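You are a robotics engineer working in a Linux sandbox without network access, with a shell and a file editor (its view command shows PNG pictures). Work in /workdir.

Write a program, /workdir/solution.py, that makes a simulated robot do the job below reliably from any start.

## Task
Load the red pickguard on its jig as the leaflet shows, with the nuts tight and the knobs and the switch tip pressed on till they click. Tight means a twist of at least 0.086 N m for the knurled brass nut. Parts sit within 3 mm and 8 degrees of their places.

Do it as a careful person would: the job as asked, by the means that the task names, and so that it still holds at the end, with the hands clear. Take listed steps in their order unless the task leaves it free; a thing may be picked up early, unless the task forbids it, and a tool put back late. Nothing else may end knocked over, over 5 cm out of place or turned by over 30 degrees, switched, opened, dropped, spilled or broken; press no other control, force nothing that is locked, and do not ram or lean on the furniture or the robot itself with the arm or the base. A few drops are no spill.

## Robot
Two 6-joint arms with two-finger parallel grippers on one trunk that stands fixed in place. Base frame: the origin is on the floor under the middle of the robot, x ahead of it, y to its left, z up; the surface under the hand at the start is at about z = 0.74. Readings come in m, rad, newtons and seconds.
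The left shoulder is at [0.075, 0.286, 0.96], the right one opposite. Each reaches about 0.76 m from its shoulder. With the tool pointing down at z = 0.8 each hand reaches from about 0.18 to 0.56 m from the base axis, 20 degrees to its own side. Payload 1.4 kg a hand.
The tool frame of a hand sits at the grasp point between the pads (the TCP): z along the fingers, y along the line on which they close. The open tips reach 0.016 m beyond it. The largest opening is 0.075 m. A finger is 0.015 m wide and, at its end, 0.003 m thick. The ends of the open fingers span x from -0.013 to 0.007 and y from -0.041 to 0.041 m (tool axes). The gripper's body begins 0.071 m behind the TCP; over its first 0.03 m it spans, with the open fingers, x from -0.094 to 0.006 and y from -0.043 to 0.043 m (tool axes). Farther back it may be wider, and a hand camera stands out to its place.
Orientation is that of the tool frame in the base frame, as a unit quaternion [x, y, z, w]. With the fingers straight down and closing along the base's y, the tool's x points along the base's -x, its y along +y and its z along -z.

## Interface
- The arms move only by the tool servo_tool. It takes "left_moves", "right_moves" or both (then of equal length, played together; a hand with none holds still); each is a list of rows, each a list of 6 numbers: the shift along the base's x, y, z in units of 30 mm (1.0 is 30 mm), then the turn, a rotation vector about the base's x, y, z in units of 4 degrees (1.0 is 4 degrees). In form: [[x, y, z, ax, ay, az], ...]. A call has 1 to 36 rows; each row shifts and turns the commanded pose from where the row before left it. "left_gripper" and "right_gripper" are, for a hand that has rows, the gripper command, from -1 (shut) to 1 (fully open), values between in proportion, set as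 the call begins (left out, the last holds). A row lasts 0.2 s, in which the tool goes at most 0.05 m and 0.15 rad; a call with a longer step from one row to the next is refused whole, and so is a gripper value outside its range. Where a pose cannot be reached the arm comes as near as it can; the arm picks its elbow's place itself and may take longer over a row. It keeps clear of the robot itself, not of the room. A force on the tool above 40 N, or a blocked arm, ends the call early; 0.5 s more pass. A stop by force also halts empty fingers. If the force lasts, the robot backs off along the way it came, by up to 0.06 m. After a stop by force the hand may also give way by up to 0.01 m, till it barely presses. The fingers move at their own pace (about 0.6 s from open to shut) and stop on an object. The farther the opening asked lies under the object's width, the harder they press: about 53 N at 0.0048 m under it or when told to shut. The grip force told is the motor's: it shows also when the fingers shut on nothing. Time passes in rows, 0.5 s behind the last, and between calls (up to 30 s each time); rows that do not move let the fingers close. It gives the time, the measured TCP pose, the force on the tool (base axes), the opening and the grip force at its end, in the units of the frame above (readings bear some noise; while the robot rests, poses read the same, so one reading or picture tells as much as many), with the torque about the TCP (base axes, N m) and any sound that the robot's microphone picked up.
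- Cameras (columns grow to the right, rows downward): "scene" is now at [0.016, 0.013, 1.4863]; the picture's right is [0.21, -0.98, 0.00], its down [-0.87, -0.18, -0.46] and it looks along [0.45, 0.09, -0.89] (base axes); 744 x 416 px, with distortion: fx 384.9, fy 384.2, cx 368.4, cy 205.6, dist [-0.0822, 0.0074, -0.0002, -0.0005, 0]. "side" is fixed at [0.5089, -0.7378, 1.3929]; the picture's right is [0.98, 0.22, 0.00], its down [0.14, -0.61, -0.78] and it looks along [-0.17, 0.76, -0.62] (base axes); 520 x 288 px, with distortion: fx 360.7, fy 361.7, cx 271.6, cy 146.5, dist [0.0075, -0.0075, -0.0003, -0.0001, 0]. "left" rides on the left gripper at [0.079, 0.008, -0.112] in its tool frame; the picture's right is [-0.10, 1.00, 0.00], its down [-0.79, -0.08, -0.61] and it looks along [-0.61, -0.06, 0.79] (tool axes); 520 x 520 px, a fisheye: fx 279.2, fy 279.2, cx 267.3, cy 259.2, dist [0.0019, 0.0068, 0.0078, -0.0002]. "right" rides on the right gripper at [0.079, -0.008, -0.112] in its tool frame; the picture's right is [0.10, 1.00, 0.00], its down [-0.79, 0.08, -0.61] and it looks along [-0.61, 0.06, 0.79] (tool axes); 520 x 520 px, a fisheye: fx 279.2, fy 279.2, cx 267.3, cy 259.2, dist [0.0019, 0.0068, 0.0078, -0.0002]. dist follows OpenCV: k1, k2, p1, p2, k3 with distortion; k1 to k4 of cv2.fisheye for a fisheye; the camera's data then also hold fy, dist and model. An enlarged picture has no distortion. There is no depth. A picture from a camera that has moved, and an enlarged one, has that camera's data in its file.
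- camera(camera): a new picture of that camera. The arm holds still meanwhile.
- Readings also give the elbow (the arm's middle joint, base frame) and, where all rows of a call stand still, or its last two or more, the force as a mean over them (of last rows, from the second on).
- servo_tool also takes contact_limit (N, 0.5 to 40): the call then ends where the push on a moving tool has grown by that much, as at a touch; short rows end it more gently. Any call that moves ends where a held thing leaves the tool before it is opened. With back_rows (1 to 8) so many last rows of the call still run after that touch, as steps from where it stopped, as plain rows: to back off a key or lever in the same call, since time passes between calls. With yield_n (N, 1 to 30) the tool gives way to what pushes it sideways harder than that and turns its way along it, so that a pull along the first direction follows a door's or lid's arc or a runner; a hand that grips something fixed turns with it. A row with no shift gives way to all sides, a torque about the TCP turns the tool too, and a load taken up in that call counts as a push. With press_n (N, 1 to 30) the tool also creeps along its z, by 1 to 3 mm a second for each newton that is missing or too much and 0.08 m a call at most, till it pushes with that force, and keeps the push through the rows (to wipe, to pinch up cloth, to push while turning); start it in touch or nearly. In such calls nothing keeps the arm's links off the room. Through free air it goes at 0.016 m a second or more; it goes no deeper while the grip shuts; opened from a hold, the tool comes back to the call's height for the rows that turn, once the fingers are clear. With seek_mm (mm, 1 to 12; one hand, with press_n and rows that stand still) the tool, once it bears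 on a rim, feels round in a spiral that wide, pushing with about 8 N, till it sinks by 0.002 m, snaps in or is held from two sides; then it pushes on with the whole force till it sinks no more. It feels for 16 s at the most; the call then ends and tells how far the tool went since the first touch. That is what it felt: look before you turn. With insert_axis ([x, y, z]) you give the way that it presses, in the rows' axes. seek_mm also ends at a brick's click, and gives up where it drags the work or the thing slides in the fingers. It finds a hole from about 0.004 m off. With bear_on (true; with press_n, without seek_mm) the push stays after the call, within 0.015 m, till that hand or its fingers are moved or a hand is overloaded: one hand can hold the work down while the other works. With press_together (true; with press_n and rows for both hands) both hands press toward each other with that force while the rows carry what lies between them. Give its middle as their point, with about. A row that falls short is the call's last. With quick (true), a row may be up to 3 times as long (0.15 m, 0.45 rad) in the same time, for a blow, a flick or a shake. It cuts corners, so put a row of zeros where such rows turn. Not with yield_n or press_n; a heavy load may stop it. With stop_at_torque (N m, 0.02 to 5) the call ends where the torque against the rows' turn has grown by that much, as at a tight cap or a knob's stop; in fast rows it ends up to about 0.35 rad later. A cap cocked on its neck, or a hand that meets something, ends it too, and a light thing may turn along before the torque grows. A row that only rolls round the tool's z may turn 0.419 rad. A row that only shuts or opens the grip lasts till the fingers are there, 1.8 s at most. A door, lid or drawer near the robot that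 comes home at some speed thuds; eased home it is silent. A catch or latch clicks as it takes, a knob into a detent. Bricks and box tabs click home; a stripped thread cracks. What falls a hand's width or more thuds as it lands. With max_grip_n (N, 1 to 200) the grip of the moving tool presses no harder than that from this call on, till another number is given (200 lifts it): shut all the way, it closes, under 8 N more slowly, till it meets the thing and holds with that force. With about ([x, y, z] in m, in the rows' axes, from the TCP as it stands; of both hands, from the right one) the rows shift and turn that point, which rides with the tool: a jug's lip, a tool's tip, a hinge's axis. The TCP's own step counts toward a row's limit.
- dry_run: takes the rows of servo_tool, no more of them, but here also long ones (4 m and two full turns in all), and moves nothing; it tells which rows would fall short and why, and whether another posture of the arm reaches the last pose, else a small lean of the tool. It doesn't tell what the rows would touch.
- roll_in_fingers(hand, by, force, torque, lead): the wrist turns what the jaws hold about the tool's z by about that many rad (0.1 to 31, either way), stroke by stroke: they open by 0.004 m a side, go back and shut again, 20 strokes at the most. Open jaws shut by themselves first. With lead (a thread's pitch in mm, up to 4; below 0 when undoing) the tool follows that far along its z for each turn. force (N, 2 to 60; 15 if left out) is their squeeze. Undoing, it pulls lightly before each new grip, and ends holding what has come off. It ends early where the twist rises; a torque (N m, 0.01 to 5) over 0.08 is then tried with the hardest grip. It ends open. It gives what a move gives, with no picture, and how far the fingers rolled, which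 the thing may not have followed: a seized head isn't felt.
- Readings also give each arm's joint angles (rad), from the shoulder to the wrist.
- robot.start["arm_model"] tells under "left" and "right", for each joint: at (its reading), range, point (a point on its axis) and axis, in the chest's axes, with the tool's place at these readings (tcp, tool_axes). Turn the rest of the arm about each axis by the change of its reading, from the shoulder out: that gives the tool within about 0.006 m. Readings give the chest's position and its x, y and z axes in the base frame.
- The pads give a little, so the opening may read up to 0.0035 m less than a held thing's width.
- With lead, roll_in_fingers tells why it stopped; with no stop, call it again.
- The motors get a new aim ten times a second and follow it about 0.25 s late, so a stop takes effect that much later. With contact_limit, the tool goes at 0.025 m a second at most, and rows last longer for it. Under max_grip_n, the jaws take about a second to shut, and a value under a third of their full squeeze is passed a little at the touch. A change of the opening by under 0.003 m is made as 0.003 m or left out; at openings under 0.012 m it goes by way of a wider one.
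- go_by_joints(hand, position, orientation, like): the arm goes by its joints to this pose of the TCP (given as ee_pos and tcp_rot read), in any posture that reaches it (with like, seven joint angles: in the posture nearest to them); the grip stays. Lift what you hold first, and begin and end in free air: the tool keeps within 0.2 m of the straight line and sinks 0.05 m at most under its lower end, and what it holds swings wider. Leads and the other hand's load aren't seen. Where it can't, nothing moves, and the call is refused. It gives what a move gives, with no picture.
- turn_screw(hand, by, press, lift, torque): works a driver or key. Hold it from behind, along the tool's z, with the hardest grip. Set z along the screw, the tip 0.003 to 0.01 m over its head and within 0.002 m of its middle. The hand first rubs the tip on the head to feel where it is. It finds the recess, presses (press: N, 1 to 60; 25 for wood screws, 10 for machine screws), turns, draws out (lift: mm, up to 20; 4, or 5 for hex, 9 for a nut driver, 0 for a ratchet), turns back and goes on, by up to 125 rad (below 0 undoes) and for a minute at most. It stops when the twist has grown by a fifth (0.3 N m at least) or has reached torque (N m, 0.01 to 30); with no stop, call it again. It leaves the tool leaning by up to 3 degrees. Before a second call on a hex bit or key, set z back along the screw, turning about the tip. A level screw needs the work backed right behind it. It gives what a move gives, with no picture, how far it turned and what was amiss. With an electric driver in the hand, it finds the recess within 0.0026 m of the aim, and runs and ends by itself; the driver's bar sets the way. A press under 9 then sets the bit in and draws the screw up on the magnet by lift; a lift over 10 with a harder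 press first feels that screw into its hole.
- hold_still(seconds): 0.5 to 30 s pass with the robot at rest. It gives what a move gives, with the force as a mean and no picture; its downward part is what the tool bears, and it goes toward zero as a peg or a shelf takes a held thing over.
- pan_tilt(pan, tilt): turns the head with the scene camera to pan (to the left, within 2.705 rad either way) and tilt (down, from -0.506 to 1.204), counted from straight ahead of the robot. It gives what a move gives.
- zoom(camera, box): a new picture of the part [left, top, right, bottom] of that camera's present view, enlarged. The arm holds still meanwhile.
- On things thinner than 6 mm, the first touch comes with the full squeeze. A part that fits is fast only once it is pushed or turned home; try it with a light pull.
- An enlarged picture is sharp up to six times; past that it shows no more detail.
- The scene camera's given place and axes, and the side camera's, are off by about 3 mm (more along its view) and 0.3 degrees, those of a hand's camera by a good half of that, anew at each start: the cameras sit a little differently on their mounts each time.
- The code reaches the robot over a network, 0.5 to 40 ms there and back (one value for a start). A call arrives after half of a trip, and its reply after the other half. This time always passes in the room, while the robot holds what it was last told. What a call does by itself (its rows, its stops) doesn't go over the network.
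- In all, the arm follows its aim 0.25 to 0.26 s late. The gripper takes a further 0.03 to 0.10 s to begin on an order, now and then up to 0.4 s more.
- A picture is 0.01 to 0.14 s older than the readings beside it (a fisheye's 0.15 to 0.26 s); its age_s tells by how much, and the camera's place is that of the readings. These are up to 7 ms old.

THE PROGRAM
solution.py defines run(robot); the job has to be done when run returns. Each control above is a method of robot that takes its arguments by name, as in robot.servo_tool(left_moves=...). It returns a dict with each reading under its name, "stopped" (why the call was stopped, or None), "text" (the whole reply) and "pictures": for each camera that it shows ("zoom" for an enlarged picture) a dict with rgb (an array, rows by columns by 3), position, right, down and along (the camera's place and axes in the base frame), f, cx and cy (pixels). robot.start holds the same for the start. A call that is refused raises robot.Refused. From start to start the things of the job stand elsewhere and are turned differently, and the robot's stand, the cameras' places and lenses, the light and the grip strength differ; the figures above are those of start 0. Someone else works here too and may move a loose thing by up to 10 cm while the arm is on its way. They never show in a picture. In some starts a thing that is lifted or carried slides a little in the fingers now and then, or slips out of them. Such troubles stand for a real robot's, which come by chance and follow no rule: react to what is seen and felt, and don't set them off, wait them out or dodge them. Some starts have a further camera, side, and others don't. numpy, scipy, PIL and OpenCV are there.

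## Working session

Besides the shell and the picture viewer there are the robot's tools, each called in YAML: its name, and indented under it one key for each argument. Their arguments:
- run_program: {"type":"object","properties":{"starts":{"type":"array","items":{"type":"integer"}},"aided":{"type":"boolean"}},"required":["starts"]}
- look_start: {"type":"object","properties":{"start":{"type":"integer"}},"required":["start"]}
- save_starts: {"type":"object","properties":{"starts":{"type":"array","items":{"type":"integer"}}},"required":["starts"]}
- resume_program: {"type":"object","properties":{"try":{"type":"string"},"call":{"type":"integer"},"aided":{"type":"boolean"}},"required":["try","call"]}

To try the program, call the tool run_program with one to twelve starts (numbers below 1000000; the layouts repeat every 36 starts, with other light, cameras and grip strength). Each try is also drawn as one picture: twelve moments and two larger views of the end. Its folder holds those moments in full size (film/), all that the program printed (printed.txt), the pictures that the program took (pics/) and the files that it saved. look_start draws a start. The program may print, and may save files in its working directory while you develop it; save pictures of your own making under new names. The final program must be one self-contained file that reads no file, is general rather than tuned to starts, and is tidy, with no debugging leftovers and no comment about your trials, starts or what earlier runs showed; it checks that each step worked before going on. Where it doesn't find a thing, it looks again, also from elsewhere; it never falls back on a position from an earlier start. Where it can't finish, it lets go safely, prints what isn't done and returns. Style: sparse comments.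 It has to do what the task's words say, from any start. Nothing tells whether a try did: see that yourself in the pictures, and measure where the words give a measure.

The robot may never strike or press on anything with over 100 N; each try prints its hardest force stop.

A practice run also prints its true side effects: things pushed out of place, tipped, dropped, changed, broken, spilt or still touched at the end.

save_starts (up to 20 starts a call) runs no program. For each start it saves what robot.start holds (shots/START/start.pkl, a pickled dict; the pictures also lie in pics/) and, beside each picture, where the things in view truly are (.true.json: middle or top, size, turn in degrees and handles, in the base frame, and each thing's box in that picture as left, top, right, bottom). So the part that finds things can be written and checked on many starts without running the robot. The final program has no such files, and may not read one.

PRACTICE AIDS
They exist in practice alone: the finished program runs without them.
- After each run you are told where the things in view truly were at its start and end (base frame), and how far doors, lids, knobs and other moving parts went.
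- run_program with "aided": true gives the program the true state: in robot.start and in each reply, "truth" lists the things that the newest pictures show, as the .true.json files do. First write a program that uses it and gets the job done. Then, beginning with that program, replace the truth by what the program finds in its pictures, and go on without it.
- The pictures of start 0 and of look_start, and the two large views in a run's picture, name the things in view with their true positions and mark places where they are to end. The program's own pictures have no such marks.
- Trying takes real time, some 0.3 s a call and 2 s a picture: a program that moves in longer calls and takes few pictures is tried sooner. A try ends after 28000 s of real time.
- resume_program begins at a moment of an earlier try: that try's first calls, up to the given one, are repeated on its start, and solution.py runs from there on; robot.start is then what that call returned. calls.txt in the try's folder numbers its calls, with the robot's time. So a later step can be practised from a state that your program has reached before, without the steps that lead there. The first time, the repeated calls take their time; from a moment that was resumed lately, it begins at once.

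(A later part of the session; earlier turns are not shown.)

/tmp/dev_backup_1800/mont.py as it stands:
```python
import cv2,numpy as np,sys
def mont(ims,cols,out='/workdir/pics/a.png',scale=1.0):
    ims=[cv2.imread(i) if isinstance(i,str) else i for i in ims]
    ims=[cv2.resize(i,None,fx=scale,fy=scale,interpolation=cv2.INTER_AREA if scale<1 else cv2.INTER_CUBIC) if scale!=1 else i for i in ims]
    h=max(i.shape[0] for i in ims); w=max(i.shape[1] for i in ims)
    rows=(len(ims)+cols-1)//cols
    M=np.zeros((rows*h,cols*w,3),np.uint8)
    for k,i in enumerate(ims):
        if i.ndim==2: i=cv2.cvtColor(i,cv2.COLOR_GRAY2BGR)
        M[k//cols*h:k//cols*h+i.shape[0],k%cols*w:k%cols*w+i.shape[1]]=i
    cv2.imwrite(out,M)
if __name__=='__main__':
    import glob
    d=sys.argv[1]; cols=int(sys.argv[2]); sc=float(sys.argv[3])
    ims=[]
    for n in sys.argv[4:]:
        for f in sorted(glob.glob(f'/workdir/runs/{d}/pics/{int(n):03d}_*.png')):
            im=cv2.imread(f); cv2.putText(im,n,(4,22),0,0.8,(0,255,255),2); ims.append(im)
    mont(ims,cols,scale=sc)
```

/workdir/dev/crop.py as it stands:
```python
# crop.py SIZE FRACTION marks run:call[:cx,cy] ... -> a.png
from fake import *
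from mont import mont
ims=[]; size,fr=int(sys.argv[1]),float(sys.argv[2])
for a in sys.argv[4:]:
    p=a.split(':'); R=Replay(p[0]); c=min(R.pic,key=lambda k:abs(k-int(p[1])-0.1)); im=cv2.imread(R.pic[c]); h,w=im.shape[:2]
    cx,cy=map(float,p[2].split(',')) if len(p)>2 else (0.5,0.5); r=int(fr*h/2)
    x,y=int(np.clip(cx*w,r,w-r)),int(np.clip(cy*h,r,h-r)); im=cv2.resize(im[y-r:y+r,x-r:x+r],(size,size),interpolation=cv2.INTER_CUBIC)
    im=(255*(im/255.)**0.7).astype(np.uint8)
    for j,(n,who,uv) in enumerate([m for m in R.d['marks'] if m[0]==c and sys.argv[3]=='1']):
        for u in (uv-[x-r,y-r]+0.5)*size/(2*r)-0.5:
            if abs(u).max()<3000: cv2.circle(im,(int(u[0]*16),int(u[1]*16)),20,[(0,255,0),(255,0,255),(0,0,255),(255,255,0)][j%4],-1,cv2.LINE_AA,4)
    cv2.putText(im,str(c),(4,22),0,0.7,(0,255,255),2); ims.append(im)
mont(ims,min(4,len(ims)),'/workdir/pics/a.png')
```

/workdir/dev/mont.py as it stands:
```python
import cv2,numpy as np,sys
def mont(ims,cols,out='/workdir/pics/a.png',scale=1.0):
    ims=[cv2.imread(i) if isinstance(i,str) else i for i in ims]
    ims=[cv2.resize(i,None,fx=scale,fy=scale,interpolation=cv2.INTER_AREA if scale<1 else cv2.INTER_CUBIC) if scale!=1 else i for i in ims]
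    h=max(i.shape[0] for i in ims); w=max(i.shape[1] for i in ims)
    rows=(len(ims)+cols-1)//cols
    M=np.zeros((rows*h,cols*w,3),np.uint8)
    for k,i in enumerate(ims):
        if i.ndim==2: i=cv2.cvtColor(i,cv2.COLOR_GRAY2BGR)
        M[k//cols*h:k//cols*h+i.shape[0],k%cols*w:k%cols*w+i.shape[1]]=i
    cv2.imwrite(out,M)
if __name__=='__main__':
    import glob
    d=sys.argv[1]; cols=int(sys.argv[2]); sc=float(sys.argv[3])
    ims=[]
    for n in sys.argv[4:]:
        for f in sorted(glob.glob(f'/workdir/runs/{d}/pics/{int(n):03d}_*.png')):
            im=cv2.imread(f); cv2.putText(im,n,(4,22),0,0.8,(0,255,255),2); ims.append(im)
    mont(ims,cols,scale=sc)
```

```bash
cd /workdir/dev; cat p6_arm.py; cat tr.sh; ./tr.sh 039_start108 262 352 170
```

```text
FULL_OPENING = 0.075
STIFFNESS = np.array([80.0, 80.0, 80.0, 10.0, 10.0, 10.0])
SLACK = np.array([2.3, 0.7, 0.3, 0.3, 1.0, 0.5]) * 1e-3
MOST_LEAD = np.array([4, 10, 6, 30, 30, 15]) * 1e-3
CAMERA_PLACE = np.array([0.079, 0.0, -0.112])
# Calibration: joint offsets, the root's displacement, the camera's displacement, sag for each N m.
MODEL_MEAN = np.r_[np.zeros(18), 0, 0.7, 0.7, 5, 20, 0] * 1e-3
MODEL_SIGMA = np.r_[30, 30, 30, 60, 60, 60, 10, 10, 10, 12, 12, 12, 2, 2, 2, 3.5, 3.5, 3.5, 0.1, 0.5, 0.7, 4, 15, 0.1] * 1e-3


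class Failed(Exception):
    pass


def eased(q0, q1, side, step=0.035, turn=0.11):
    """Joint values along a straight way in joint space, slow at both ends."""
    probes = [fk(side, q0 + (q1 - q0) * s) for s in np.linspace(0, 1, 7)]
    gaps = np.array([difference(a, b) for a, b in zip(probes, probes[1:])])
    n = 6 * max(np.linalg.norm(gaps[:, :3], axis=1).max() / step, np.linalg.norm(gaps[:, 3:], axis=1).max() / turn)
    speeds = np.ones(int(np.ceil(n)) + 2)
    speeds[[0, -1]], speeds[-2] = 0.3, 0.7
    return [q0 + (q1 - q0) * s for s in np.cumsum(speeds) / speeds.sum()]


class Arm:
    """One arm: its readings, where they put the hand in the workplace, and moves that allow for friction."""

    def __init__(self, robot, side):
        self.robot, self.side = robot, side
        self.model, self.drift = MODEL_MEAN.copy(), np.eye(4)
        self.play, self.bias, self.drag = np.zeros(6), np.zeros(6), np.zeros(6)
        self.q, self.heard, self.stop, self.wood = None, "", None, None
        self.read(robot.start)
        self.aim, self.rest, self.lost = fk(side, self.q), self.q, True
        self.opening, self.calm, self.lead, self.wary = FULL_OPENING, True, np.zeros(6), 0.0
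        self.first_view = View(robot.start["pictures"][side])
        self.mount, self.tips_seen = inv(self.aim) @ self.first_view.T, None

    def read(self, reply):
        j = np.array(reply[self.side + "_joint angles"])[[0, 1, 3, 4, 5, 6]] - [0, 0, 0, 0, PI / 2, 0]
        q = j * ([-1, 1, 1, 1, 1, 1] if self.side == "left" else [1, 1, 1, 1, -1, -1])
        T, J = fk(self.side, q), jacobian(self.side, q)
        turn = Rotation.from_quat(reply[self.side + "_tcp_rot"]).as_matrix() @ T[:3, :3].T
        miss = np.r_[reply[self.side + "_ee_pos"] - T[:3, 3], rotvec(turn)]
        spread = np.diag([0.01, 0.01, 0.01, 1.5, 1.5, 1.5])
        self.note(q + J.T @ np.linalg.solve(J @ J.T + spread, miss))
        self.width, self.twist = reply[self.side + "_width"], reply[self.side + "_moment"][2]
        self.heard += reply.get("heard") or ""
        return reply

    def note(self, q):
        if self.q is not None:
            self.play = np.clip(self.play + q - self.q, -SLACK, SLACK)
        self.q = q

    def true_pose(self, q, play, model):
        bent = q - play + model[:6] + model[18:] * gravity_torque(self.side, q)
        return self.root(model) @ fk(self.side, bent)

    def root(self, model):
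        return self.drift @ pose(ARM_ROOT[self.side]) @ nudge(model[6:12]) @ pose(-ARM_ROOT[self.side])

    def tool(self, q=None):
        return self.true_pose(self.q if q is None else q, self.play, self.model)

    def rough_joints(self, T):
        return ik(self.side, inv(self.root(self.model)) @ T) - self.model[:6] - self.model[18:] * [0, 9, 5, 0.5, 0, 0]

    def joints(self, T):
        q = ik(self.side, inv(self.root(self.model)) @ T) - self.model[:6]
        if not np.isfinite(q).all():
            raise Failed("a pose is out of reach")
        q = q - self.model[18:] * gravity_torque(self.side, q)
        return q + np.clip(self.play + q - self.q, -SLACK, SLACK)

    def friction(self, q):
        load = np.abs(gravity_torque(self.side, q))
        return np.array([3.0, 1.3 * load[1], 8.0, 3.5 + 5 * load[3], 5.0, 5.0]) * 1e-3 + self.drag

    def resync(self):
        """Makes the commanded pose known again, and takes off any push."""
        aim = fk(self.side, self.q + self.bias)
        try:
            self.read(self.robot.go_by_joints(hand=self.side, position=aim[:3, 3].tolist(),
                                              orientation=Rotation.from_matrix(aim[:3, :3]).as_quat().tolist()))
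        except self.robot.Refused:
            aim = aim if self.lost else self.aim
        self.aim, self.rest, self.lead, self.lost = aim, self.q, np.zeros(6), False

    def rows(self, aims):
        rows = []
        for q in aims:
            T = fk(self.side, np.clip(q, JOINT_LOW + 0.002, JOINT_HIGH - 0.002))
            row = np.r_[(T[:3, 3] - self.aim[:3, 3]) / 0.03, rotvec(T[:3, :3] @ self.aim[:3, :3].T) / np.radians(4)]
            parts = int(max(norm(row[:3]) / 1.6, norm(row[3:]) / 2.1)) + 1
            rows += [(row.round(9) / parts).tolist()] * parts
            self.aim = T
        return rows

    def send(self, aims, still=0, **options):
        """Plays joint aims; tells whether all of them ran."""
        if self.lost:
            self.resync()
        rows, self.calm = self.rows(aims) + [[0.0] * 6] * still, still > 1 or not aims
        for i in range(0, len(rows), 36):
            reply = self.read(self.robot.servo_tool(**{self.side + "_moves": rows[i:i + 36]}, **options))
            self.stop = reply["stopped"]
            if self.stop or any("out of reach" in key for key in reply):
                self.lost, self.wary = True, self.wary + 0.006 * ("robot's body" in reply["text"])
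                return False
        return True

    def follow(self, path, push=None, still=0, **options):
        """Goes through these joint values, each joint led by its friction; push adds a force row by row."""
        if self.lost:
            self.resync()
        aims, before, start = [], self.q, self.q
        for i, q in enumerate(path):
            way = np.clip((q - before) / 0.0006, -1, 1) * (np.abs(path[-1] - start) + 4 * np.abs(q - before) > 0.002)
            aims.append(q + way * self.friction(q) + self.bias + (0 if push is None else push[i]))
            before = q
        for q in path[:-1]:
            self.note(q)
        done = self.send(aims, still, **options)
        self.rest, self.lead = self.q, np.zeros(6)
        if done and push is None and still > 1:
            self.learn(aims[-1], way, 0.08)
        return done

    def learn(self, aim, way, rate):
        miss = np.clip(aim - self.q - way * self.friction(self.q) - self.bias, -0.008, 0.008) * (np.abs(way) == 1)
        self.bias = np.clip(self.bias + rate * miss, -0.02, 0.02)
        self.drag = np.clip(self.drag + rate * miss * way, -0.002, 0.008)

    def step(self, change, gain=0.45):
        """One small move of some joints, led further the longer they fall short; the others rest amid their friction."""
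        way, before = np.sign(change), self.q
        self.send([np.where(way, self.q, self.rest) + change + way * 0.9 * self.friction(self.q) + self.bias + self.lead])
        self.rest = np.where(way, self.q, self.rest)
        short = np.abs(way) * np.clip(change - (self.q - before), -0.006, 0.006)
        self.lead = np.clip(self.lead + gain * short, -MOST_LEAD, MOST_LEAD)

    def line(self, T, step=0.012):
        A = self.tool()
        shift, turn = T[:3, 3] - A[:3, 3], rotvec(T[:3, :3] @ A[:3, :3].T)
        speeds = np.ones(int(max(norm(shift) / step, norm(turn) / 0.08)) + 2)
        speeds[-1] = 0.4
        return [self.joints(pose(A[:3, 3] + s * shift, rot(s * turn) @ A[:3, :3])) for s in np.cumsum(speeds) / speeds.sum()]

    def move(self, T, step=0.012, **options):
        if not self.follow(self.line(T, step), **options) or norm((self.tool() - T)[:3, 3]) > 0.012:
            raise Failed("the %s arm was stopped" % self.side)

    def settle(self, goal, hold=np.eye(4), within=0.001, reach=0.02, rise=0.0, tries=6):
        """Small steps of shoulder and wrist till a frame held by the hand is at goal; gives what is left.

        reach weighs the heading. With rise, it stops that high, where the shoulder alone would carry it on to goal."""
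        for attempt in range(tries + 1):
            P, J = self.tool() @ hold, jacobian(self.side, self.q, hold[:3, 3])
            miss = np.r_[goal[:3, 3] - P[:3, 3], rotvec(goal[:3, :3] @ P[:3, :3].T)[2] * (reach > 0)]
            slope = J[:2, 1] / J[2, 1] * (rise > 0)
            miss[:3] -= np.r_[slope * miss[2], -rise]
            error = max(norm(miss[:2]), abs(miss[3]) * reach)
            level = abs(miss[2]) < max(0.4 * rise, within)
            if (level and error < within) or attempt == tries:
                return error
            J = np.vstack([J[:2] - np.outer(slope, J[2]), J[2], J[5]])
            joints, aims = ([3, 4, 5], [0, 1, 3]) if level else ([1, 3, 4, 5], [0, 1, 2, 3])
            change = np.zeros(6)
            change[joints] = np.linalg.solve(J[np.ix_(aims, joints)], miss[aims])
            self.step(change * (np.abs(change) * [0, 0.5, 0, 0.25, 0.18, reach] > 0.5 * within))

    def feel(self, goal, hold, reach, sink, tries=12):
        """Lowers a held frame lightly onto goal's level and slides it toward goal; tells whether it sank in."""
        for _ in range(tries):
            P, J = self.tool() @ hold, jacobian(self.side, self.q, hold[:3, 3])
            miss = np.r_[goal[:3, 3] - P[:3, 3], rotvec(goal[:3, :3] @ P[:3, :3].T)[2] * (reach > 0)]
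            if miss[2] > sink:
                return True
            miss[:2] -= J[:2, 1] / J[2, 1] * min(miss[2], 0)
            change = np.zeros(6)
            change[3:] = np.linalg.solve(J[[0, 1, 5], 3:], miss[[0, 1, 3]])
            change *= np.abs(change) * [0, 0, 0, 0.25, 0.18, reach] > 0.00015
            change[1] = max(miss[2] - sink - 0.001, -0.003) / J[2, 1]
            self.step(change, 0.9)
        return goal[2, 3] - (self.tool() @ hold)[2, 3] > sink

    def touch(self, goal, hold):
        """Lowers a held frame in short steps till it comes to rest near goal; tells whether it does."""
        heights = [(self.tool() @ hold)[2, 3]]
        while heights[-1] > goal[2, 3] - 0.006 and len(heights) < 12:
            self.feel(shifted(goal, [0, 0, heights[-1] - goal[2, 3]]), hold, 0.0, 0.001, 1)
            heights.append((self.tool() @ hold)[2, 3])
            if len(heights) > 3 and heights[-4] - heights[-1] < 0.001:
                return True
        return False

    def bear(self, path, forces, point, still=0):
        """Follows a path while a point of the tool pushes down with these forces."""
        forces = np.broadcast_to(forces, len(path))
        return self.follow(path, [jacobian(self.side, q, point)[2] * -f / STIFFNESS for q, f in zip(path, forces)], still)

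    def swing(self, T, axis, angle, force=0.0, step=0.14):
        """Turns the tool from pose T about a vertical axis while it bears down; tells whether it got there."""
        speeds = np.ones(int(abs(angle) / step) + 1 + (abs(angle) > 0.5))
        speeds[[0, -1]] = 0.6
        path = [self.joints(turned(T, a, axis)) for a in angle * np.cumsum(speeds) / speeds.sum()]
        return self.bear(path, force, apply(inv(T), axis))

    def steady_twist(self):
        twists = [self.twist]
        for _ in range(3):
            self.send([], still=1)
            twists.append(self.twist)
        return np.mean(twists)

    def grip_options(self, opening):
        self.opening = float(np.clip(opening, 0, FULL_OPENING))
        return {self.side + "_gripper": 2 * self.opening / FULL_OPENING - 1}

    def grip(self, opening, **options):
        self.send([], still=1, **self.grip_options(opening), **options)

    def relax(self):
        self.follow([self.q])

    def shut(self):
        """Closes gently first, so that a part that is met askew isn't flung away."""
        self.relax()
        self.grip(0, max_grip_n=7)
        self.grip(0, max_grip_n=200)

    def picture(self, point, radius):
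        """An enlarged picture of a ball round a point, with the camera's true pose."""
        if not self.calm:
            self.send([], still=1)
        lens, local = self.first_view, apply(inv(self.tool() @ self.mount_error(self.model) @ self.mount), point)
        half = float(np.clip(lens.f[0] * np.arctan2(radius, norm(local)), 42, 200))
        u, v = np.clip(lens.pixels(local), half, lens.w - half)
        reply = self.robot.zoom(camera=self.side, box=[u - half, v - half, u + half, v + half])
        if self.side + "_ee_pos" in reply:
            self.read(reply)
        view = View(reply["pictures"]["zoom"])
        view.arm, view.width, view.q, view.play = self, self.width, self.q, self.play
        self.place_view(view)
        return view

    def mount_error(self, model):
        return pose(CAMERA_PLACE) @ nudge(model[12:18]) @ pose(-CAMERA_PLACE)

    def place_view(self, view):
        view.tool = self.true_pose(view.q, view.play, self.model)
        view.T = view.tool @ self.mount_error(self.model) @ self.mount

    def find_fingers(self, views):
        """Measures where the open fingertips lie before the camera."""
        views, frame = [copy(view) for view in views], pose(FINGERTIP)
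        for view in views:
            view.T = self.mount
        edges = carried(FINGER_EDGES, inv(frame))
        fit = fit_pose(views, lambda *_: edges, frame, frame, [0.004] * 3 + [0.003] * 3, (20, 14, 10, 6, 4, 2.5))
        self.tips_seen = fit.pose[:3, 3] if fit.support > 0.4 else None

    def calibrate(self, sightings):
        """Fits the model to pictures: each gives a known pose as seen from the camera, and how sure that is."""
        def misses(model):
            out = [(model - MODEL_MEAN) / MODEL_SIGMA]
            for view, seen, anchor, weight in sightings:
                camera = self.true_pose(view.q, view.play, model) @ self.mount_error(model) @ self.mount
                out.append(weight @ difference(camera @ seen, anchor))
            if self.tips_seen is not None:
                out.append((apply(self.mount_error(model), self.tips_seen) - FINGERTIP) / 0.00025)
            return np.concatenate(out)

        self.model = least_squares(misses, self.model, x_scale=MODEL_SIGMA, loss="soft_l1", f_scale=2.0, max_nfev=8).x
        return float(np.sqrt(np.mean(misses(self.model) ** 2)))
#!/bin/bash
# tr.sh RUN FROM TO [width]
awk -v a=$2 -v b=$3 '$1>=a && $1<=b' /workdir/runs/$1/trace.txt | sed -E 's/ +/ /g; s/, /,/g; s/^([0-9]+) [0-9]+ /\1 /' | cut -c1-${4:-170}
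263 feel True 1.0,1.1,2.1 -0.7,-1.1,-3.8 [-0.6,1.0,-0.1]
264 descend (1) f 1.5 above 1.3 z -4.7 F [0.7,0.2,4.8] 
265 fit fit_mounted sup 0.77 n 364 [0.0,-0.2,-0.4] [-0.0,0.0,-0.0]
265 see_held sup 0.71 n 99 [0.2,-0.0,-0.2] [0.1,0.1,-0.1]
265 sight (1) part-point [-0.5,-1.3,-14.5] 0.3
267 grip (1) 28.6
268 move (1) [0.2,0.6,0.6] [0.2,-0.1,0.3]
269 fit fit_mounted sup 0.78 n 381 [0.2,0.1,-0.0] [0.0,-0.0,-0.0]
269 sight (1) 
269 fit check_seated sup 0.78 n 137 [-0.3,-0.9,0.5] [-0.2,-0.3,0.1]
269 fit refit sup 0.77 n 137 [-0.4,-0.3,0.0] [-0.0,-0.0,0.2]
269 check_seated (1) SEATED cover [-0.4,-0.3,0.0] [-0.0,-0.0,0.2]
269 STEP 6 cover
269 PICK cover right [672.3,-239.4,740.0] w 18.4 lean 42 final
272 fit match sup 0.82 n 150 [1.4,-1.8,2.1] [-0.0,-0.1,-0.1]
272 fit match sup 0.81 n 150 [-4.0,-0.6,2.1] [-0.0,-0.1,-0.1]
273 move (1) [-1.0,0.6,-1.1] [0.0,0.1,0.0]
273 settle (0) err 1.2 at [-1.0,0.6,-1.1] [0.0,0.1,0.0]
274 move (1) [-1.6,-0.3,0.0] [-0.2,0.2,-0.1]
278 settle (4) err 1.0 at [-0.9,-0.3,-0.3] [-0.1,-0.2,-0.1]
280 grip (1) 18.3
281 grip (1) 17.6
282 move (1) [0.7,0.3,0.9] [0.0,-0.1,0.0]
283 see_held sup 0.77 n 104 [0.0,0.0,-0.2] [0.2,-0.0,-0.1]
285 ! servo_tool heard: thud | stopped in row 15 (right hand): the held thing left the tool; the commanded pose is now the measured one
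285 FAILED Failed('the right arm was stopped on its way')
285 PRINT Trouble: the right arm was stopped on its way
288 grip (1) 11.1
289 move (1) [0.3,0.2,-0.3] [0.0,-0.1,0.0]
300 fit find_large sup 0.75 n 489 [0.4,1.1,-0.8] [-0.1,0.1,-0.3]
300 fit find_large sup 0.80 n 93 [-0.5,-0.1,0.2] [0.0,-0.0,-0.5]
300 fit find_large sup 0.73 n 56 [-1.1,-2.0,-0.0] [0.0,-0.0,-1.7]
300 survey (11) jig [371.3,86.8,770.0] pickgua(335,337,761|1) switch(193,397,740|91) pot(386,-72,740|91) pot(403,-258,740|-154) knob(583,-194,740|-0) knob(249,-184,740|-0
303 fit match sup 0.20 n 48 [1.0,0.4,0.0] [0.0,0.0,0.2]
303 fit match sup 0.50 n 48 [-0.1,0.2,-0.1] [0.0,0.2,2.2]
303 fit match sup 0.27 n 48 [-1.1,-0.6,0.0] [0.0,-0.0,3.9]
303 fit match sup 0.23 n 48 [-0.1,-0.6,0.1] [-0.0,-0.0,2.5]
303 fit match sup 0.16 n 76 [0.5,0.3,0.0] [0.0,0.0,0.0]
303 fit match sup 0.27 n 76 [-0.1,0.0,0.1] [-0.0,0.0,0.1]
303 inspect (3) lying nut [220.9,177.2,769.9] -180
340 look_round (40) pickgua(335,337,761|1) switch(193,397,740|91) pot(386,-72,740|91) pot(403,-258,740|-154) knob(583,-194,740|-0) knob(249,-184,740|-0) knob(314,-180,740
340 STEP 6 cover
343 fit match sup 0.56 n 132 [1.1,-0.7,0.0] [-0.0,0.0,0.9]
343 fit match sup 0.56 n 132 [-0.4,-0.3,0.0] [-0.0,0.0,0.9]
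343 fit match sup 0.56 n 132 [-0.2,0.4,0.0] [-0.0,0.0,-3.8]
343 fit match sup 0.21 n 134 [-0.2,0.2,-0.1] [-0.0,0.0,-0.6]
343 fit match sup 0.48 n 86 [0.8,-1.0,0.4] [-0.0,0.0,1.0]
343 fit match sup 0.50 n 83 [-0.7,-0.4,0.0] [-0.0,0.0,0.0]
343 fit match sup 0.48 n 86 [0.2,-0.1,0.4] [-0.0,0.0,1.0]
343 fit match sup 0.49 n 85 [1.2,0.3,0.5] [-0.0,0.0,1.9]
343 fit match sup 0.31 n 144 [0.3,-0.8,0.7] [0.0,-0.0,1.0]
343 fit match sup 0.31 n 144 [0.5,-0.1,0.7] [0.0,-0.0,1.0]
343 fit match sup 0.31 n 144 [0.5,-0.1,0.7] [0.0,-0.0,-3.7]
343 fit match sup 0.14 n 169 [-0.2,0.1,0.1] [-0.0,0.0,-1.4]
343 inspect (3) cover [443.1,-264.3,740.0] 15
343 PICK cover right [443.1,-264.3,740.0] w 18.4 lean 12 final
346 fit match sup 0.32 n 141 [-0.3,0.1,-0.1] [-0.0,0.0,-0.6]
346 fit match sup 0.24 n 139 [-1.0,0.3,-0.0] [-0.1,0.0,-0.3]
346 FAILED Failed('the cover is not where it was')
346 PRINT Trouble: the cover is not where it was
```

```bash
cd /workdir/dev; python crop.py 400 1.0 0 039_start108:343 039_start108:346 039_start108:283; ls ../runs/039_start108/ ../runs/039_start108/pics | head -30
```

```text
../runs/039_start108/:
calls.txt
film
film.png
log.pkl
pics
printed.txt
solution.py
trace.txt

../runs/039_start108/pics:
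000_left.json
000_left.png
000_right.json
000_right.png
000_scene.json
000_scene.png
000_side.json
000_side.png
008_scene.json
008_scene.png
009_zoom.json
009_zoom.png
010_zoom.json
010_zoom.png
011_scene.json
011_scene.png
012_zoom.json
012_zoom.png
013_zoom.json
```

View /workdir/pics/a.png

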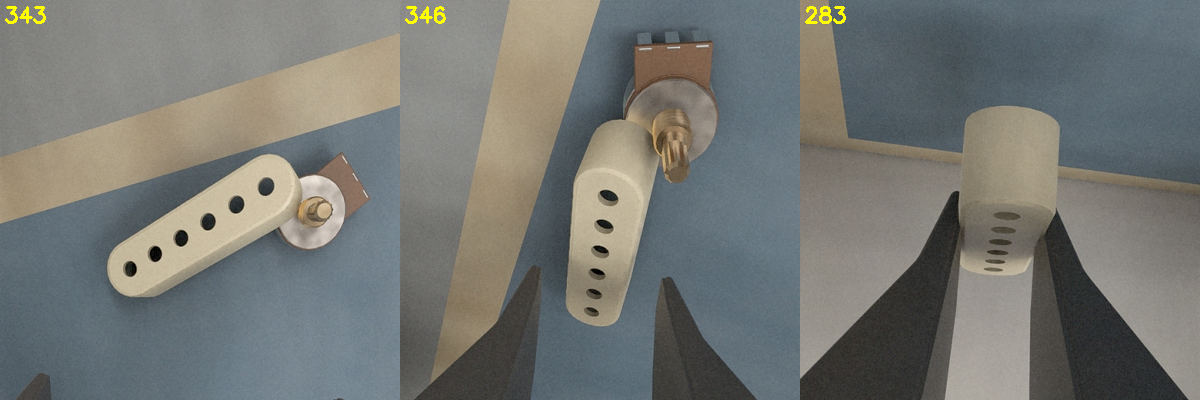

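```bash
cd /workdir/dev; ./tr.sh 039_start73 515 590 190 | grep -v "fit match"; python crop.py 400 1.0 0 039_start73:530 039_start73:534
```

```text
516 grip (1) 22.1
517 move (1) [0.9,-0.4,-0.0] [0.0,-0.1,-0.0]
518 fit fit_mounted sup 0.67 n 229 [-0.1,-0.1,0.7] [-0.1,0.0,0.0]
518 sight (1) 
518 fit check_seated sup 0.67 n 106 [0.2,0.4,-1.6] [-0.3,-0.1,0.1]
518 fit refit sup 0.50 n 106 [-0.1,0.1,-0.0] [-0.0,-0.0,0.8]
518 check_seated (1) SEATED switch [-0.1,0.1,-0.0] [-0.0,-0.0,0.8]
518 STEP 11 pickguard
518 PICK pickguard left [424.1,384.1,760.8] w 25.5 lean -0 final
522 move (1) [-0.3,-0.7,0.2] [0.0,0.1,0.2]
522 settle (0) err 0.8 at [-0.3,-0.7,0.2] [0.0,0.1,0.2]
525 settle (1) err 0.6 at [-0.3,-0.5,-0.0] [0.1,0.3,0.1]
526 move (1) [0.5,0.1,0.3] [0.0,0.1,0.1]
526 settle (0) err 0.5 at [0.5,0.1,0.3] [0.0,0.1,0.1]
528 grip (1) 27.0
529 grip (1) 24.8
530 move (1) [-1.7,0.2,-2.5] [0.1,0.4,0.1]
531 see_held sup 0.52 n 152 [0.8,0.2,3.4] [2.3,-0.9,-0.9]
534 fit fit_mounted sup 0.48 n 337 [1.4,-3.9,2.4] [-0.0,0.1,0.0]
534 fit fit_mounted sup 0.58 n 337 [1.0,-5.3,5.6] [-0.1,-0.0,0.0]
534 see_held sup 0.23 n 170 [0.3,-0.1,0.8] [-4.3,4.2,1.7]
534 sight (1) guard [-92.7,71.7,19.6] [17.9,21.6,-0.0]
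534 FAILED Failed("it can't be made out how the pickguard lies in the fingers")
534 PRINT Trouble: it can't be made out how the pickguard lies in the fingers
536 move (1) [1.2,1.5,-0.5] [0.7,0.0,0.1]
538 ! servo_tool stopped in row 4 (left hand): the held thing left the tool; the commanded pose is now the measured one
538 PRINT Trouble: the left arm was stopped on its way
541 grip (1) 11.1
542 PRINT Trouble: the left arm was stopped
554 fit find_large sup 0.43 n 326 [-0.2,-0.6,-0.0] [-0.0,-0.0,-0.1]
554 fit find_large sup 0.80 n 91 [-0.6,-1.6,0.2] [0.0,-0.0,0.3]
554 fit find_large sup 0.47 n 96 [-0.3,-1.0,-0.0] [-0.0,-0.0,0.8]
554 survey (11) jig [423.3,136.0,770.0] pickgua(357,266,761|34) knob(427,-191,740|0) knob(279,-227,740|-0) knob(235,-223,740|0) nut(238,-2,740|0) nut(449,-141,740|0) lying n(368,439,740|147)
557 inspect (3) lying nut [369.5,436.3,740.0] 89
557 look_round (3) pickgua(357,266,761|34) knob(427,-191,740|0) knob(279,-227,740|-0) knob(235,-223,740|0) nut(238,-2,740|0) nut(449,-141,740|0) lying n(370,436,740|89) lying s(281,276,740|-
557 STEP 11 pickguard
557 PICK pickguard left [357.5,266.0,761.5] w 25.5 lean -22 final
561 move (1) [1.0,0.2,-0.3] [-0.0,-0.3,0.1]
561 settle (0) err 1.0 at [1.0,0.2,-0.3] [-0.0,-0.3,0.1]
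566 settle (3) err 0.2 at [0.2,0.1,0.0] [-0.2,0.5,-0.4]
567 move (1) [0.7,-0.2,2.3] [-0.1,0.2,-0.1]
570 settle (3) err 0.5 at [-0.3,-0.5,0.9] [-0.2,0.5,-0.0]
572 grip (1) 0.0
573 grip (1) 0.0
573 FAILED Failed('the fingers did not close on the pickguard')
573 PRINT Trouble: the fingers did not close on the pickguard
576 grip (1) 11.1
577 move (1) [1.0,0.3,0.3] [-0.0,0.2,0.0]
588 fit find_large sup 0.42 n 360 [0.5,-0.4,0.0] [-0.0,-0.0,0.4]
588 fit find_large sup 0.80 n 91 [-0.6,-1.6,0.2] [0.0,-0.0,0.3]
588 fit find_large sup 0.47 n 96 [-0.3,-1.0,-0.0] [-0.0,-0.0,0.8]
588 survey (11) jig [423.3,136.0,770.0] pickgua(349,280,762|35) knob(427,-191,740|0) knob(235,-223,740|0) knob(279,-227,740|-0) nut(238,-2,740|0) nut(449,-141,740|0) lying n(422,403,740|135)
```

```bash
cd /workdir/dev; cat p7_plan.py
```

```text
CELL = 0.001
MAP_LOW, MAP_SIZE = np.array([0.0, -0.75]), (1000, 1600)
SLAB_LOW, SLAB_HIGH = np.array([-0.3, -0.435, 0.798]), np.array([0.163, 0.435, 0.863])
HAND_FAR = np.linalg.norm(HAND[:, [0, 2]] - [2, 16], axis=1) * MM
LEANS = np.radians([-40, -30, -22, -12, 0, 12, 22, 32, 42, 50, 55, 59])
HOVER = 0.028


def map_cells(xy):
    return np.round((np.asarray(xy)[..., :2] - MAP_LOW) / CELL).astype(np.int32)


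class Relief:
    """The heights of all that stands on the table, and copies of them that are widened by some mm."""

    def __init__(self, ground, things):
        self.heights = ground.copy()
        for thing in things:
            for solid in thing.shape.solids:
                corners = apply(thing.pose, solid.corners)
                cells = map_cells(corners)
                low = np.clip(cells.min(0), 0, MAP_SIZE)
                patch = self.heights[low[0]:cells[:, 0].max() + 1, low[1]:cells[:, 1].max() + 1]
                if patch.size:
                    mask = cv2.fillConvexPoly(np.zeros(patch.shape, np.uint8), cv2.convexHull((cells - low)[:, ::-1].astype(np.int32)), 1)
                    patch[mask > 0] = np.maximum(patch[mask > 0], corners[:, 2].max())
        self.widened = {}

    def height(self, pts, spread):
        if spread not in self.widened:
            self.widened[spread] = cv2.dilate(self.heights, cv2.getStructuringElement(cv2.MORPH_ELLIPSE, (2 * spread + 1,) * 2))
        cells = np.clip(map_cells(pts), 0, np.array(MAP_SIZE) - 1)
        return self.widened[spread][cells[..., 0], cells[..., 1]]

    def room(self, tools, opening, spread=2):
        """How far each of these hands could sink before it comes too near to anything."""
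        pts = hand_in(tools, opening)
        near = HAND_FAR < 0.045
        gaps = [pts[:, part, 2] - self.height(pts[:, part], s) - 0.05 * np.maximum(HAND_FAR[part] - 0.012, 0)
                for part, s in ((near, spread), (~near, spread + 6))]
        return np.minimum(gaps[0].min(1), gaps[1].min(1))


def hand_in(tools, opening):
    pts = np.einsum("nij,pj->npi", tools[:, :3, :3], HAND[:, :3] * MM) + tools[:, None, :3, 3]
    return pts + (np.reshape(opening, (-1, 1)) * HAND[:, 3])[..., None] * tools[:, None, :3, 1]


def body_gap(arm, tools, opening):
    """Distance from the robot's own platform, shoulder and upper arm, by the worse of the true pose and the read one."""
    def from_line(pts, a, b):
        along = np.clip(((pts - a) * (b - a)).sum(-1) / ((b - a) ** 2).sum(-1), 0, 1)
        return np.linalg.norm(pts - a - along[..., None] * (b - a), axis=-1)

    def gaps_of(poses, q, openings):
        pts, root = hand_in(poses, openings), ARM_ROOT[arm.side]
        outside = np.maximum(SLAB_LOW - pts, pts - SLAB_HIGH)
        slab = np.linalg.norm(np.maximum(outside, 0), axis=-1) + np.minimum(outside.max(-1), 0)
        ahead = np.c_[np.cos(q[:, 0]), np.sin(q[:, 0]), np.zeros(len(q))][:, None]
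        shoulder, lean = root + 0.02 * ahead, q[:, 1, None, None]
        elbow = shoulder + UPPER * (np.sin(lean) * ahead + np.cos(lean) * [0, 0, 1])
        limbs = np.minimum(from_line(pts, root - [0, 0, 0.1], root - [0, 0, 0.04]) - 0.052, from_line(pts, shoulder, elbow) - 0.046)
        return np.minimum(slab, limbs).min(1)

    opening, gaps = np.broadcast_to(opening, len(tools)), np.full(len(tools), 0.1)
    q, near = np.nan_to_num(arm.rough_joints(tools)), np.flatnonzero(tools[:, 0, 3] < 0.38)
    gaps[near] = gaps_of(tools[near], q[near], opening[near])
    near = np.flatnonzero((gaps > 0) & (gaps < 0.035))
    if len(near):
        gaps[near] = np.minimum(gaps[near], gaps_of(np.array([fk(arm.side, row) for row in q[near]]), q[near], opening[near]))
    return gaps


TUCKED = ([0.35, 1.55, 1.0], [0.0, 1.55, 1.4])
PARKED = {"left": np.array([1.9, 0.2, 1.55, 1.39, 0, 0]), "right": np.array([-1.9, 0.2, 1.55, 1.39, 0, 0])}


def finger_pose(point, direction, lean):
    """The tool's pose with its lowest corner at point's height and the fingertips' middle over point."""
    R = rot_y(-lean) @ DOWN
    side = np.c_[FINGER_SIDE[:, 0], np.zeros(len(FINGER_SIDE)), FINGER_SIDE[:, 1]] @ R.T
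    rim = np.vstack([np.linspace(side[i - 1], side[i], 60) for i in range(3)])
    tip = rim[rim[:, 2] < rim[:, 2].min() + 3.5]
    turn = rot_z(direction - PI / 2)
    return pose(point - turn @ [(tip[:, 0].min() + tip[:, 0].max()) / 2, 0, tip[:, 2].min()] * MM, turn @ R)


Grasps = namedtuple("Grasps", "poses widths costs")


def grasps_of(kind, awkward):
    """Tool poses in the axes of a part."""
    rows = []
    for grip in kind.grips:
        for direction, place, lean in product(np.radians(grip.directions), grip.places, LEANS):
            cost = grip.cost + 0.01 * norm(np.subtract(place, grip.places[0])) + 0.8 * (lean + 0.05) ** 2
            far_out = not -0.53 < lean < 0.88
            if awkward or (grip.cost < 1 and not far_out):
                # Leaning back, the heels of the pads would catch a pot's body.
                heel = 7 * max(-np.sin(lean), 0) * (kind is POT)
                rows.append((finger_pose(np.r_[place, grip.tips + heel] * MM, direction, lean), grip.width * MM, cost + 0.7 * far_out))
    return Grasps(*map(np.array, zip(*rows)))


def gape(width):
    return np.minimum(width + np.minimum(0.005 + width / 2, 0.014), FULL_OPENING)


def stretch(q):
    """How near the elbow is to straight, where small moves come out badly."""
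    return np.maximum(1.0 - q[..., 2], 0)


def blind(tools, rise):
    """Whether the robot's platform hides the place of the fingertips from the camera of a hand this much higher."""
    tips, sights = tools[:, :3, :3] @ FINGERTIP + tools[:, :3, 3], tools[:, :3, :3] @ (CAMERA_PLACE - FINGERTIP) + [0, 0, rise]
    share = np.minimum((SLAB_HIGH[2] - tips[:, 2]) / np.maximum(sights[:, 2], 0.001), 1)
    return (np.abs(tips + share[:, None] * sights)[:, :2] < SLAB_HIGH[:2] + 0.012).all(1)


def ease(arm, tools, openings, relief, rise=HOVER):
    """The cost of bringing the hand down to each of these poses; infinite where it can't be done."""
    shape = tools.shape[:-2]
    tools, opening = tools.reshape(-1, 4, 4), np.broadcast_to(openings, shape).ravel()
    above = pose((0, 0, rise)) @ tools
    q = arm.rough_joints(tools)
    margin = np.minimum(joint_margin(q), joint_margin(arm.rough_joints(above)))
    cost = np.full(len(tools), np.inf)
    for chunk in np.array_split(np.flatnonzero(margin > 0.035), 1 + len(tools) // 4000):
        chunk = chunk[relief.room(tools[chunk], opening[chunk]) > -0.0005]
        gap = np.minimum(body_gap(arm, tools[chunk], opening[chunk]), body_gap(arm, above[chunk], opening[chunk])) - arm.wary
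        tight = relief.room(tools[chunk], opening[chunk], 6) < -0.0005
        cost[chunk] = (np.where(gap > 0.005, 0, np.inf) + 40 * np.maximum(0.02 - gap, 0) + 0.6 * tight
                       + blind(tools[chunk], rise) + 5 * np.maximum(0.2 - margin[chunk], 0) + 2 * stretch(q[chunk]))
    return cost.reshape(shape)


Leg = namedtuple("Leg", "arm grasp width cost goal final")


def plan_legs(arms, grasps, start, goals, spots, relief, last=None, depth=3):
    """The cheapest first carry on the way from start to one of the goals, by way of spots on the table.

    last(arm, grasps) gives an extra cost for each goal and grasp of the final carry."""
    def costs(poses):
        return np.array([ease(arm, poses[:, None] @ grasps.poses, gape(grasps.widths), relief) for arm in arms])

    at_start = costs(start[None])[:, 0]
    if not np.isfinite(at_start).any():
        return None
    useful = np.isfinite(at_start).any(0) | (grasps.costs < 1.2)
    at_start, grasps = at_start[:, useful], Grasps(*(column[useful] for column in grasps))
    at_goal = costs(goals) + (np.array([last(arm, grasps) for arm in arms]) if last else 0)
    finish = at_goal.min(1) + grasps.costs + grasps.costs ** 2
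    direct = at_start + finish
    a, g = np.unravel_index(direct.argmin(), direct.shape)
    best = (direct[a, g], Leg(arms[a], *(column[g] for column in grasps), goals[at_goal[a, :, g].argmin()], True))
    if best[0] > 1.0 and len(spots):
        at_spot = costs(spots) + 0.5 * grasps.costs
        remaining = (at_spot + finish[:, None]).min((0, 2))
        for _ in range(depth - 2):
            onward = (at_spot + remaining[:, None]).min(1)
            remaining = np.minimum(remaining, 1.2 + (at_spot + onward[:, None]).min((0, 2)))
        total = 1.2 + at_start[:, None] + at_spot + remaining[:, None]
        a, s, g = np.unravel_index(total.argmin(), total.shape)
        if total[a, s, g] < best[0]:
            best = (total[a, s, g], Leg(arms[a], *(column[g] for column in grasps), spots[s], False))
    return best[1] if np.isfinite(best[0]) else None


def random_tools(n, most_lean):
    tools = np.tile(np.eye(4), (n, 1, 1))
    angles = np.random.default_rng(1).uniform([-PI, 0, -PI], [PI, most_lean, PI], (n, 3))
    tools[:, :3, :3] = Rotation.from_euler("ZYZ", angles).as_matrix() @ DOWN
    return tools


def slides(arms, thing, relief, edge):
    """The shifts that keep a part on the bench and clear of the rest, each with the cost of grasping it there."""
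    T, grasps = thing.pose, grasps_of(thing.kind, False)
    outline, lengths = apply(T, thing.shape.edges[::3, :3]), np.arange(0, 0.09, 0.005)
    for way in raised(ring(1, 24), 0):
        crowd = (np.abs(relief.height(outline + lengths[:, None, None] * way, 3) - relief.height(T[:3, 3], 0)) > 0.002).mean(1)
        inside = T[0, 3] + lengths * way[0] > min(edge + 0.05, T[0, 3]) - 0.001
        free = np.cumprod(inside & (crowd <= np.minimum.accumulate(crowd) + 0.02)).sum()
        for length in lengths[4:free:3]:
            end = shifted(T, length * way)
            tools = np.array([turned(end, a, end[:3, 3]) for a in (-0.3, 0, 0.3)])[:, None] @ grasps.poses
            grasping = np.min([ease(arm, tools, gape(grasps.widths), relief) + grasps.costs for arm in arms], (0, 2))
            far = min(norm((end[:3, 3] - ARM_ROOT[arm.side])[:2]) for arm in arms)
            yield np.minimum(grasping, 3).mean() + 8 * max(far - 0.56, 0) + 3 * length, length * way


def hooks(arm, thing, own, way):
    """Poses of the shut hand, sunk in behind a part; how deep each catches it, and how far off its middle."""
    tools, rng = random_tools(60000, 1.3), np.random.default_rng(3)
    corners, side = apply(thing.pose, thing.shape.corners), np.cross([0, 0, 1], way)
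    aside = rng.uniform(-0.4, 0.4, len(tools)) * np.ptp(corners @ side)
    behind = rng.uniform(-0.6, 1, len(tools)) * (np.ptp(corners @ way) / 2 + 0.016)
    tools[:, :3, 3] = thing.centre() + np.outer(aside, side) - np.outer(behind, way) - tools[:, :3, :3] @ FINGERTIP
    keep = np.flatnonzero(joint_margin(arm.rough_joints(tools)) > 0)[:5000]
    tools, aside = tools[keep], aside[keep]
    tools[:, 2, 3] -= np.minimum(own.room(tools, 0, 1), own.room(pose(0.002 * way) @ tools, 0, 1)) - 0.0005
    depth = -own.room(pose(0.012 * way) @ tools, 0, 1)
    return tools[depth > 0.001], depth[depth > 0.001], np.abs(aside[depth > 0.001])


def plan_slide(arms, thing, relief, edge):
    """The arm, the pose in which its shut fingers catch behind a part, how deep, and the shift that brings it within reach."""
    own, options = Relief(np.full_like(relief.heights, apply(thing.pose, thing.shape.corners)[:, 2].min()), [thing]), []
    for rank, (cost, shift) in enumerate(sorted(slides(arms, thing, relief, edge), key=lambda option: option[0])[:40]):
        if options and rank > 7:
            break
        for arm in arms:
            tools, depth, aside = hooks(arm, thing, own, unit(shift))
            along_way = np.array([pose(s * shift) for s in (0, 0.5, 1.1)])[:, None] @ tools
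            costs = cost + ease(arm, along_way, 0.0, relief).max(0) + 0.004 / depth + 50 * aside + tools[:, 2, 2]
            if np.isfinite(costs).any():
                options.append((costs.min(), arm, tools[costs.argmin()], depth[costs.argmin()], shift))
    if not options:
        raise Failed("the %s is out of reach" % thing.name)
    return min(options, key=lambda option: option[0])[1:]


def longest_stroke(arms, axis, opening, relief, near, failures):
    """The arm, first pose and angle of the longest clockwise turn of the fingertips about a point."""
    angles, options, rng = np.arange(0, -4 * PI, -0.07), [], np.random.default_rng(failures)
    for lean in np.radians([0, 12, 22, 32, 42]):
        first = finger_pose(axis, 0.0, lean)
        tools = np.array([turned(first, a, axis) for a in angles])
        for arm in arms:
            q = arm.rough_joints(tools)
            free = np.isfinite(ease(arm, tools, opening, relief, 0.006)) & (joint_margin(q) > 0.07)
            for start, end in np.flatnonzero(np.diff(np.r_[0, free, 0])).reshape(-1, 2):
                merit = 0.4 * (arm is near) - 1.5 * lean + rng.uniform(0, 0.5 * failures) - angles[end - 1]
                options += [(merit + angles[i] - 10 * stretch(q[i]), arm, tools[i], angles[i] - angles[end - 1]) for i in range(start, end - 12)]
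    if not options:
        raise Failed("no hand can turn the nut")
    return max(options, key=lambda option: option[0])[1:]


def route(arm, goal, relief, opening, load=None):
    """Joint values from where the arm is to goal, over whatever stands between; load is points in the tool's axes."""
    def lifted(q, rise, pulls=(0.0, 0.3, -0.5, 0.8)):
        T = arm.tool(q)
        inward, least = unit(np.r_[ARM_ROOT[arm.side][:2] - T[:2, 3], 0]), min(gap(q, q), 0.012) - 0.001
        for aside in [inward * pull for pull in pulls] + [[0.6, 0, 0], [1.2, 0, 0]]:
            raised_q = arm.rough_joints(shifted(T, rise * np.add(aside, [0, 0, 1]))) - arm.rough_joints(T) + q
            if joint_margin(raised_q) > 0.02 and gap(q, raised_q) > least:
                return raised_q
        return q

    def passed(a, b):
        return np.array([arm.tool(a + (b - a) * s) for s in np.linspace(0, 1, int(np.abs(b - a).max() / 0.025) + 2)])

    def gap(a, b):
        return body_gap(arm, passed(a, b), opening).min()

    def spare(a, b):
        tools = passed(a, b)
        near_end = np.linalg.norm(tools[:, None, :2, 3] - ends, axis=-1).min(1) < 0.012
        room = 2 * body_gap(arm, tools, opening).min()
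        for part, spread in ((tools[near_end], 1), (tools[~near_end], 8)):
            room = min(room, relief.room(part, opening, spread).min(initial=1))
            if load is not None:
                pts = np.einsum("nij,pj->npi", part[:, :3, :3], load) + part[:, None, :3, 3]
                room = min(room, (pts[..., 2] - relief.height(pts, spread)).min(initial=1))
        return room

    def ways():
        for rise in (0, 0.012, 0.025, 0.045, 0.07, 0.1, 0.14):
            yield [lifted(arm.q, rise), lifted(goal, rise)]
        lifts = ((0.025, (0, 0.3, -0.5)), (0.07, (0, 0.3, -0.5)), (0.14, (0, 0.3, -0.5)), (0.05, (1.5, 0)), (0.1, (1, 0)))
        for (rise, pulls), tuck in product(lifts, TUCKED):
            a, b = lifted(arm.q, rise, pulls), lifted(goal, rise, pulls)
            first, last = (np.r_[q[0], tuck, q[4:]] for q in (a, b))
            yield from ([a, b], [a, (first + last) / 2, b], [a, first, last, b])

    ends, best = np.array([arm.tool()[:2, 3], arm.tool(goal)[:2, 3]]), (-np.inf, None)
    given = min(spare(arm.q, arm.q), spare(goal, goal))
    for way in ways():
        room = min(spare(a, b) for a, b in zip(way, way[1:]))
        if room > best[0] + 0.001 and min(spare(arm.q, way[0]), spare(way[-1], goal)) > min(given, 0.004) - 0.002:
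            best = (room, way)
        if best[0] > 0.012:
            break
    if best[0] < 0:
        raise Failed("there is no clear way for the %s arm" % arm.side)
    stops = [arm.q] + best[1] + [goal]
    return [q for a, b in zip(stops, stops[1:]) if np.abs(b - a).max() > 1e-4
            for q in eased(a, b, arm.side, float(np.clip(gap(a, b), 0.007, 0.035)))] or [goal]
```

```bash
cd /workdir/dev; python crop.py 500 1.0 0 039_start73:520 039_start73:531 039_start73:534; awk '$1>=526 && $1<=543' ../runs/039_start73/calls.txt | cut -c1-220
```

```text
526 732.5 s servo_tool
527 733.2 s servo_tool
528 734.7 s servo_tool
529 735.9 s servo_tool
530 737.7 s servo_tool
531 737.7 s zoom
532 739.5 s go_by_joints
533 742.7 s servo_tool
534 742.8 s zoom
535 745.8 s go_by_joints
536 748.0 s servo_tool
537 748.7 s go_by_joints
538 751.4 s servo_tool
539 752.1 s go_by_joints
540 752.9 s servo_tool
541 753.8 s servo_tool
542 755.7 s servo_tool
543 756.5 s go_by_joints
```

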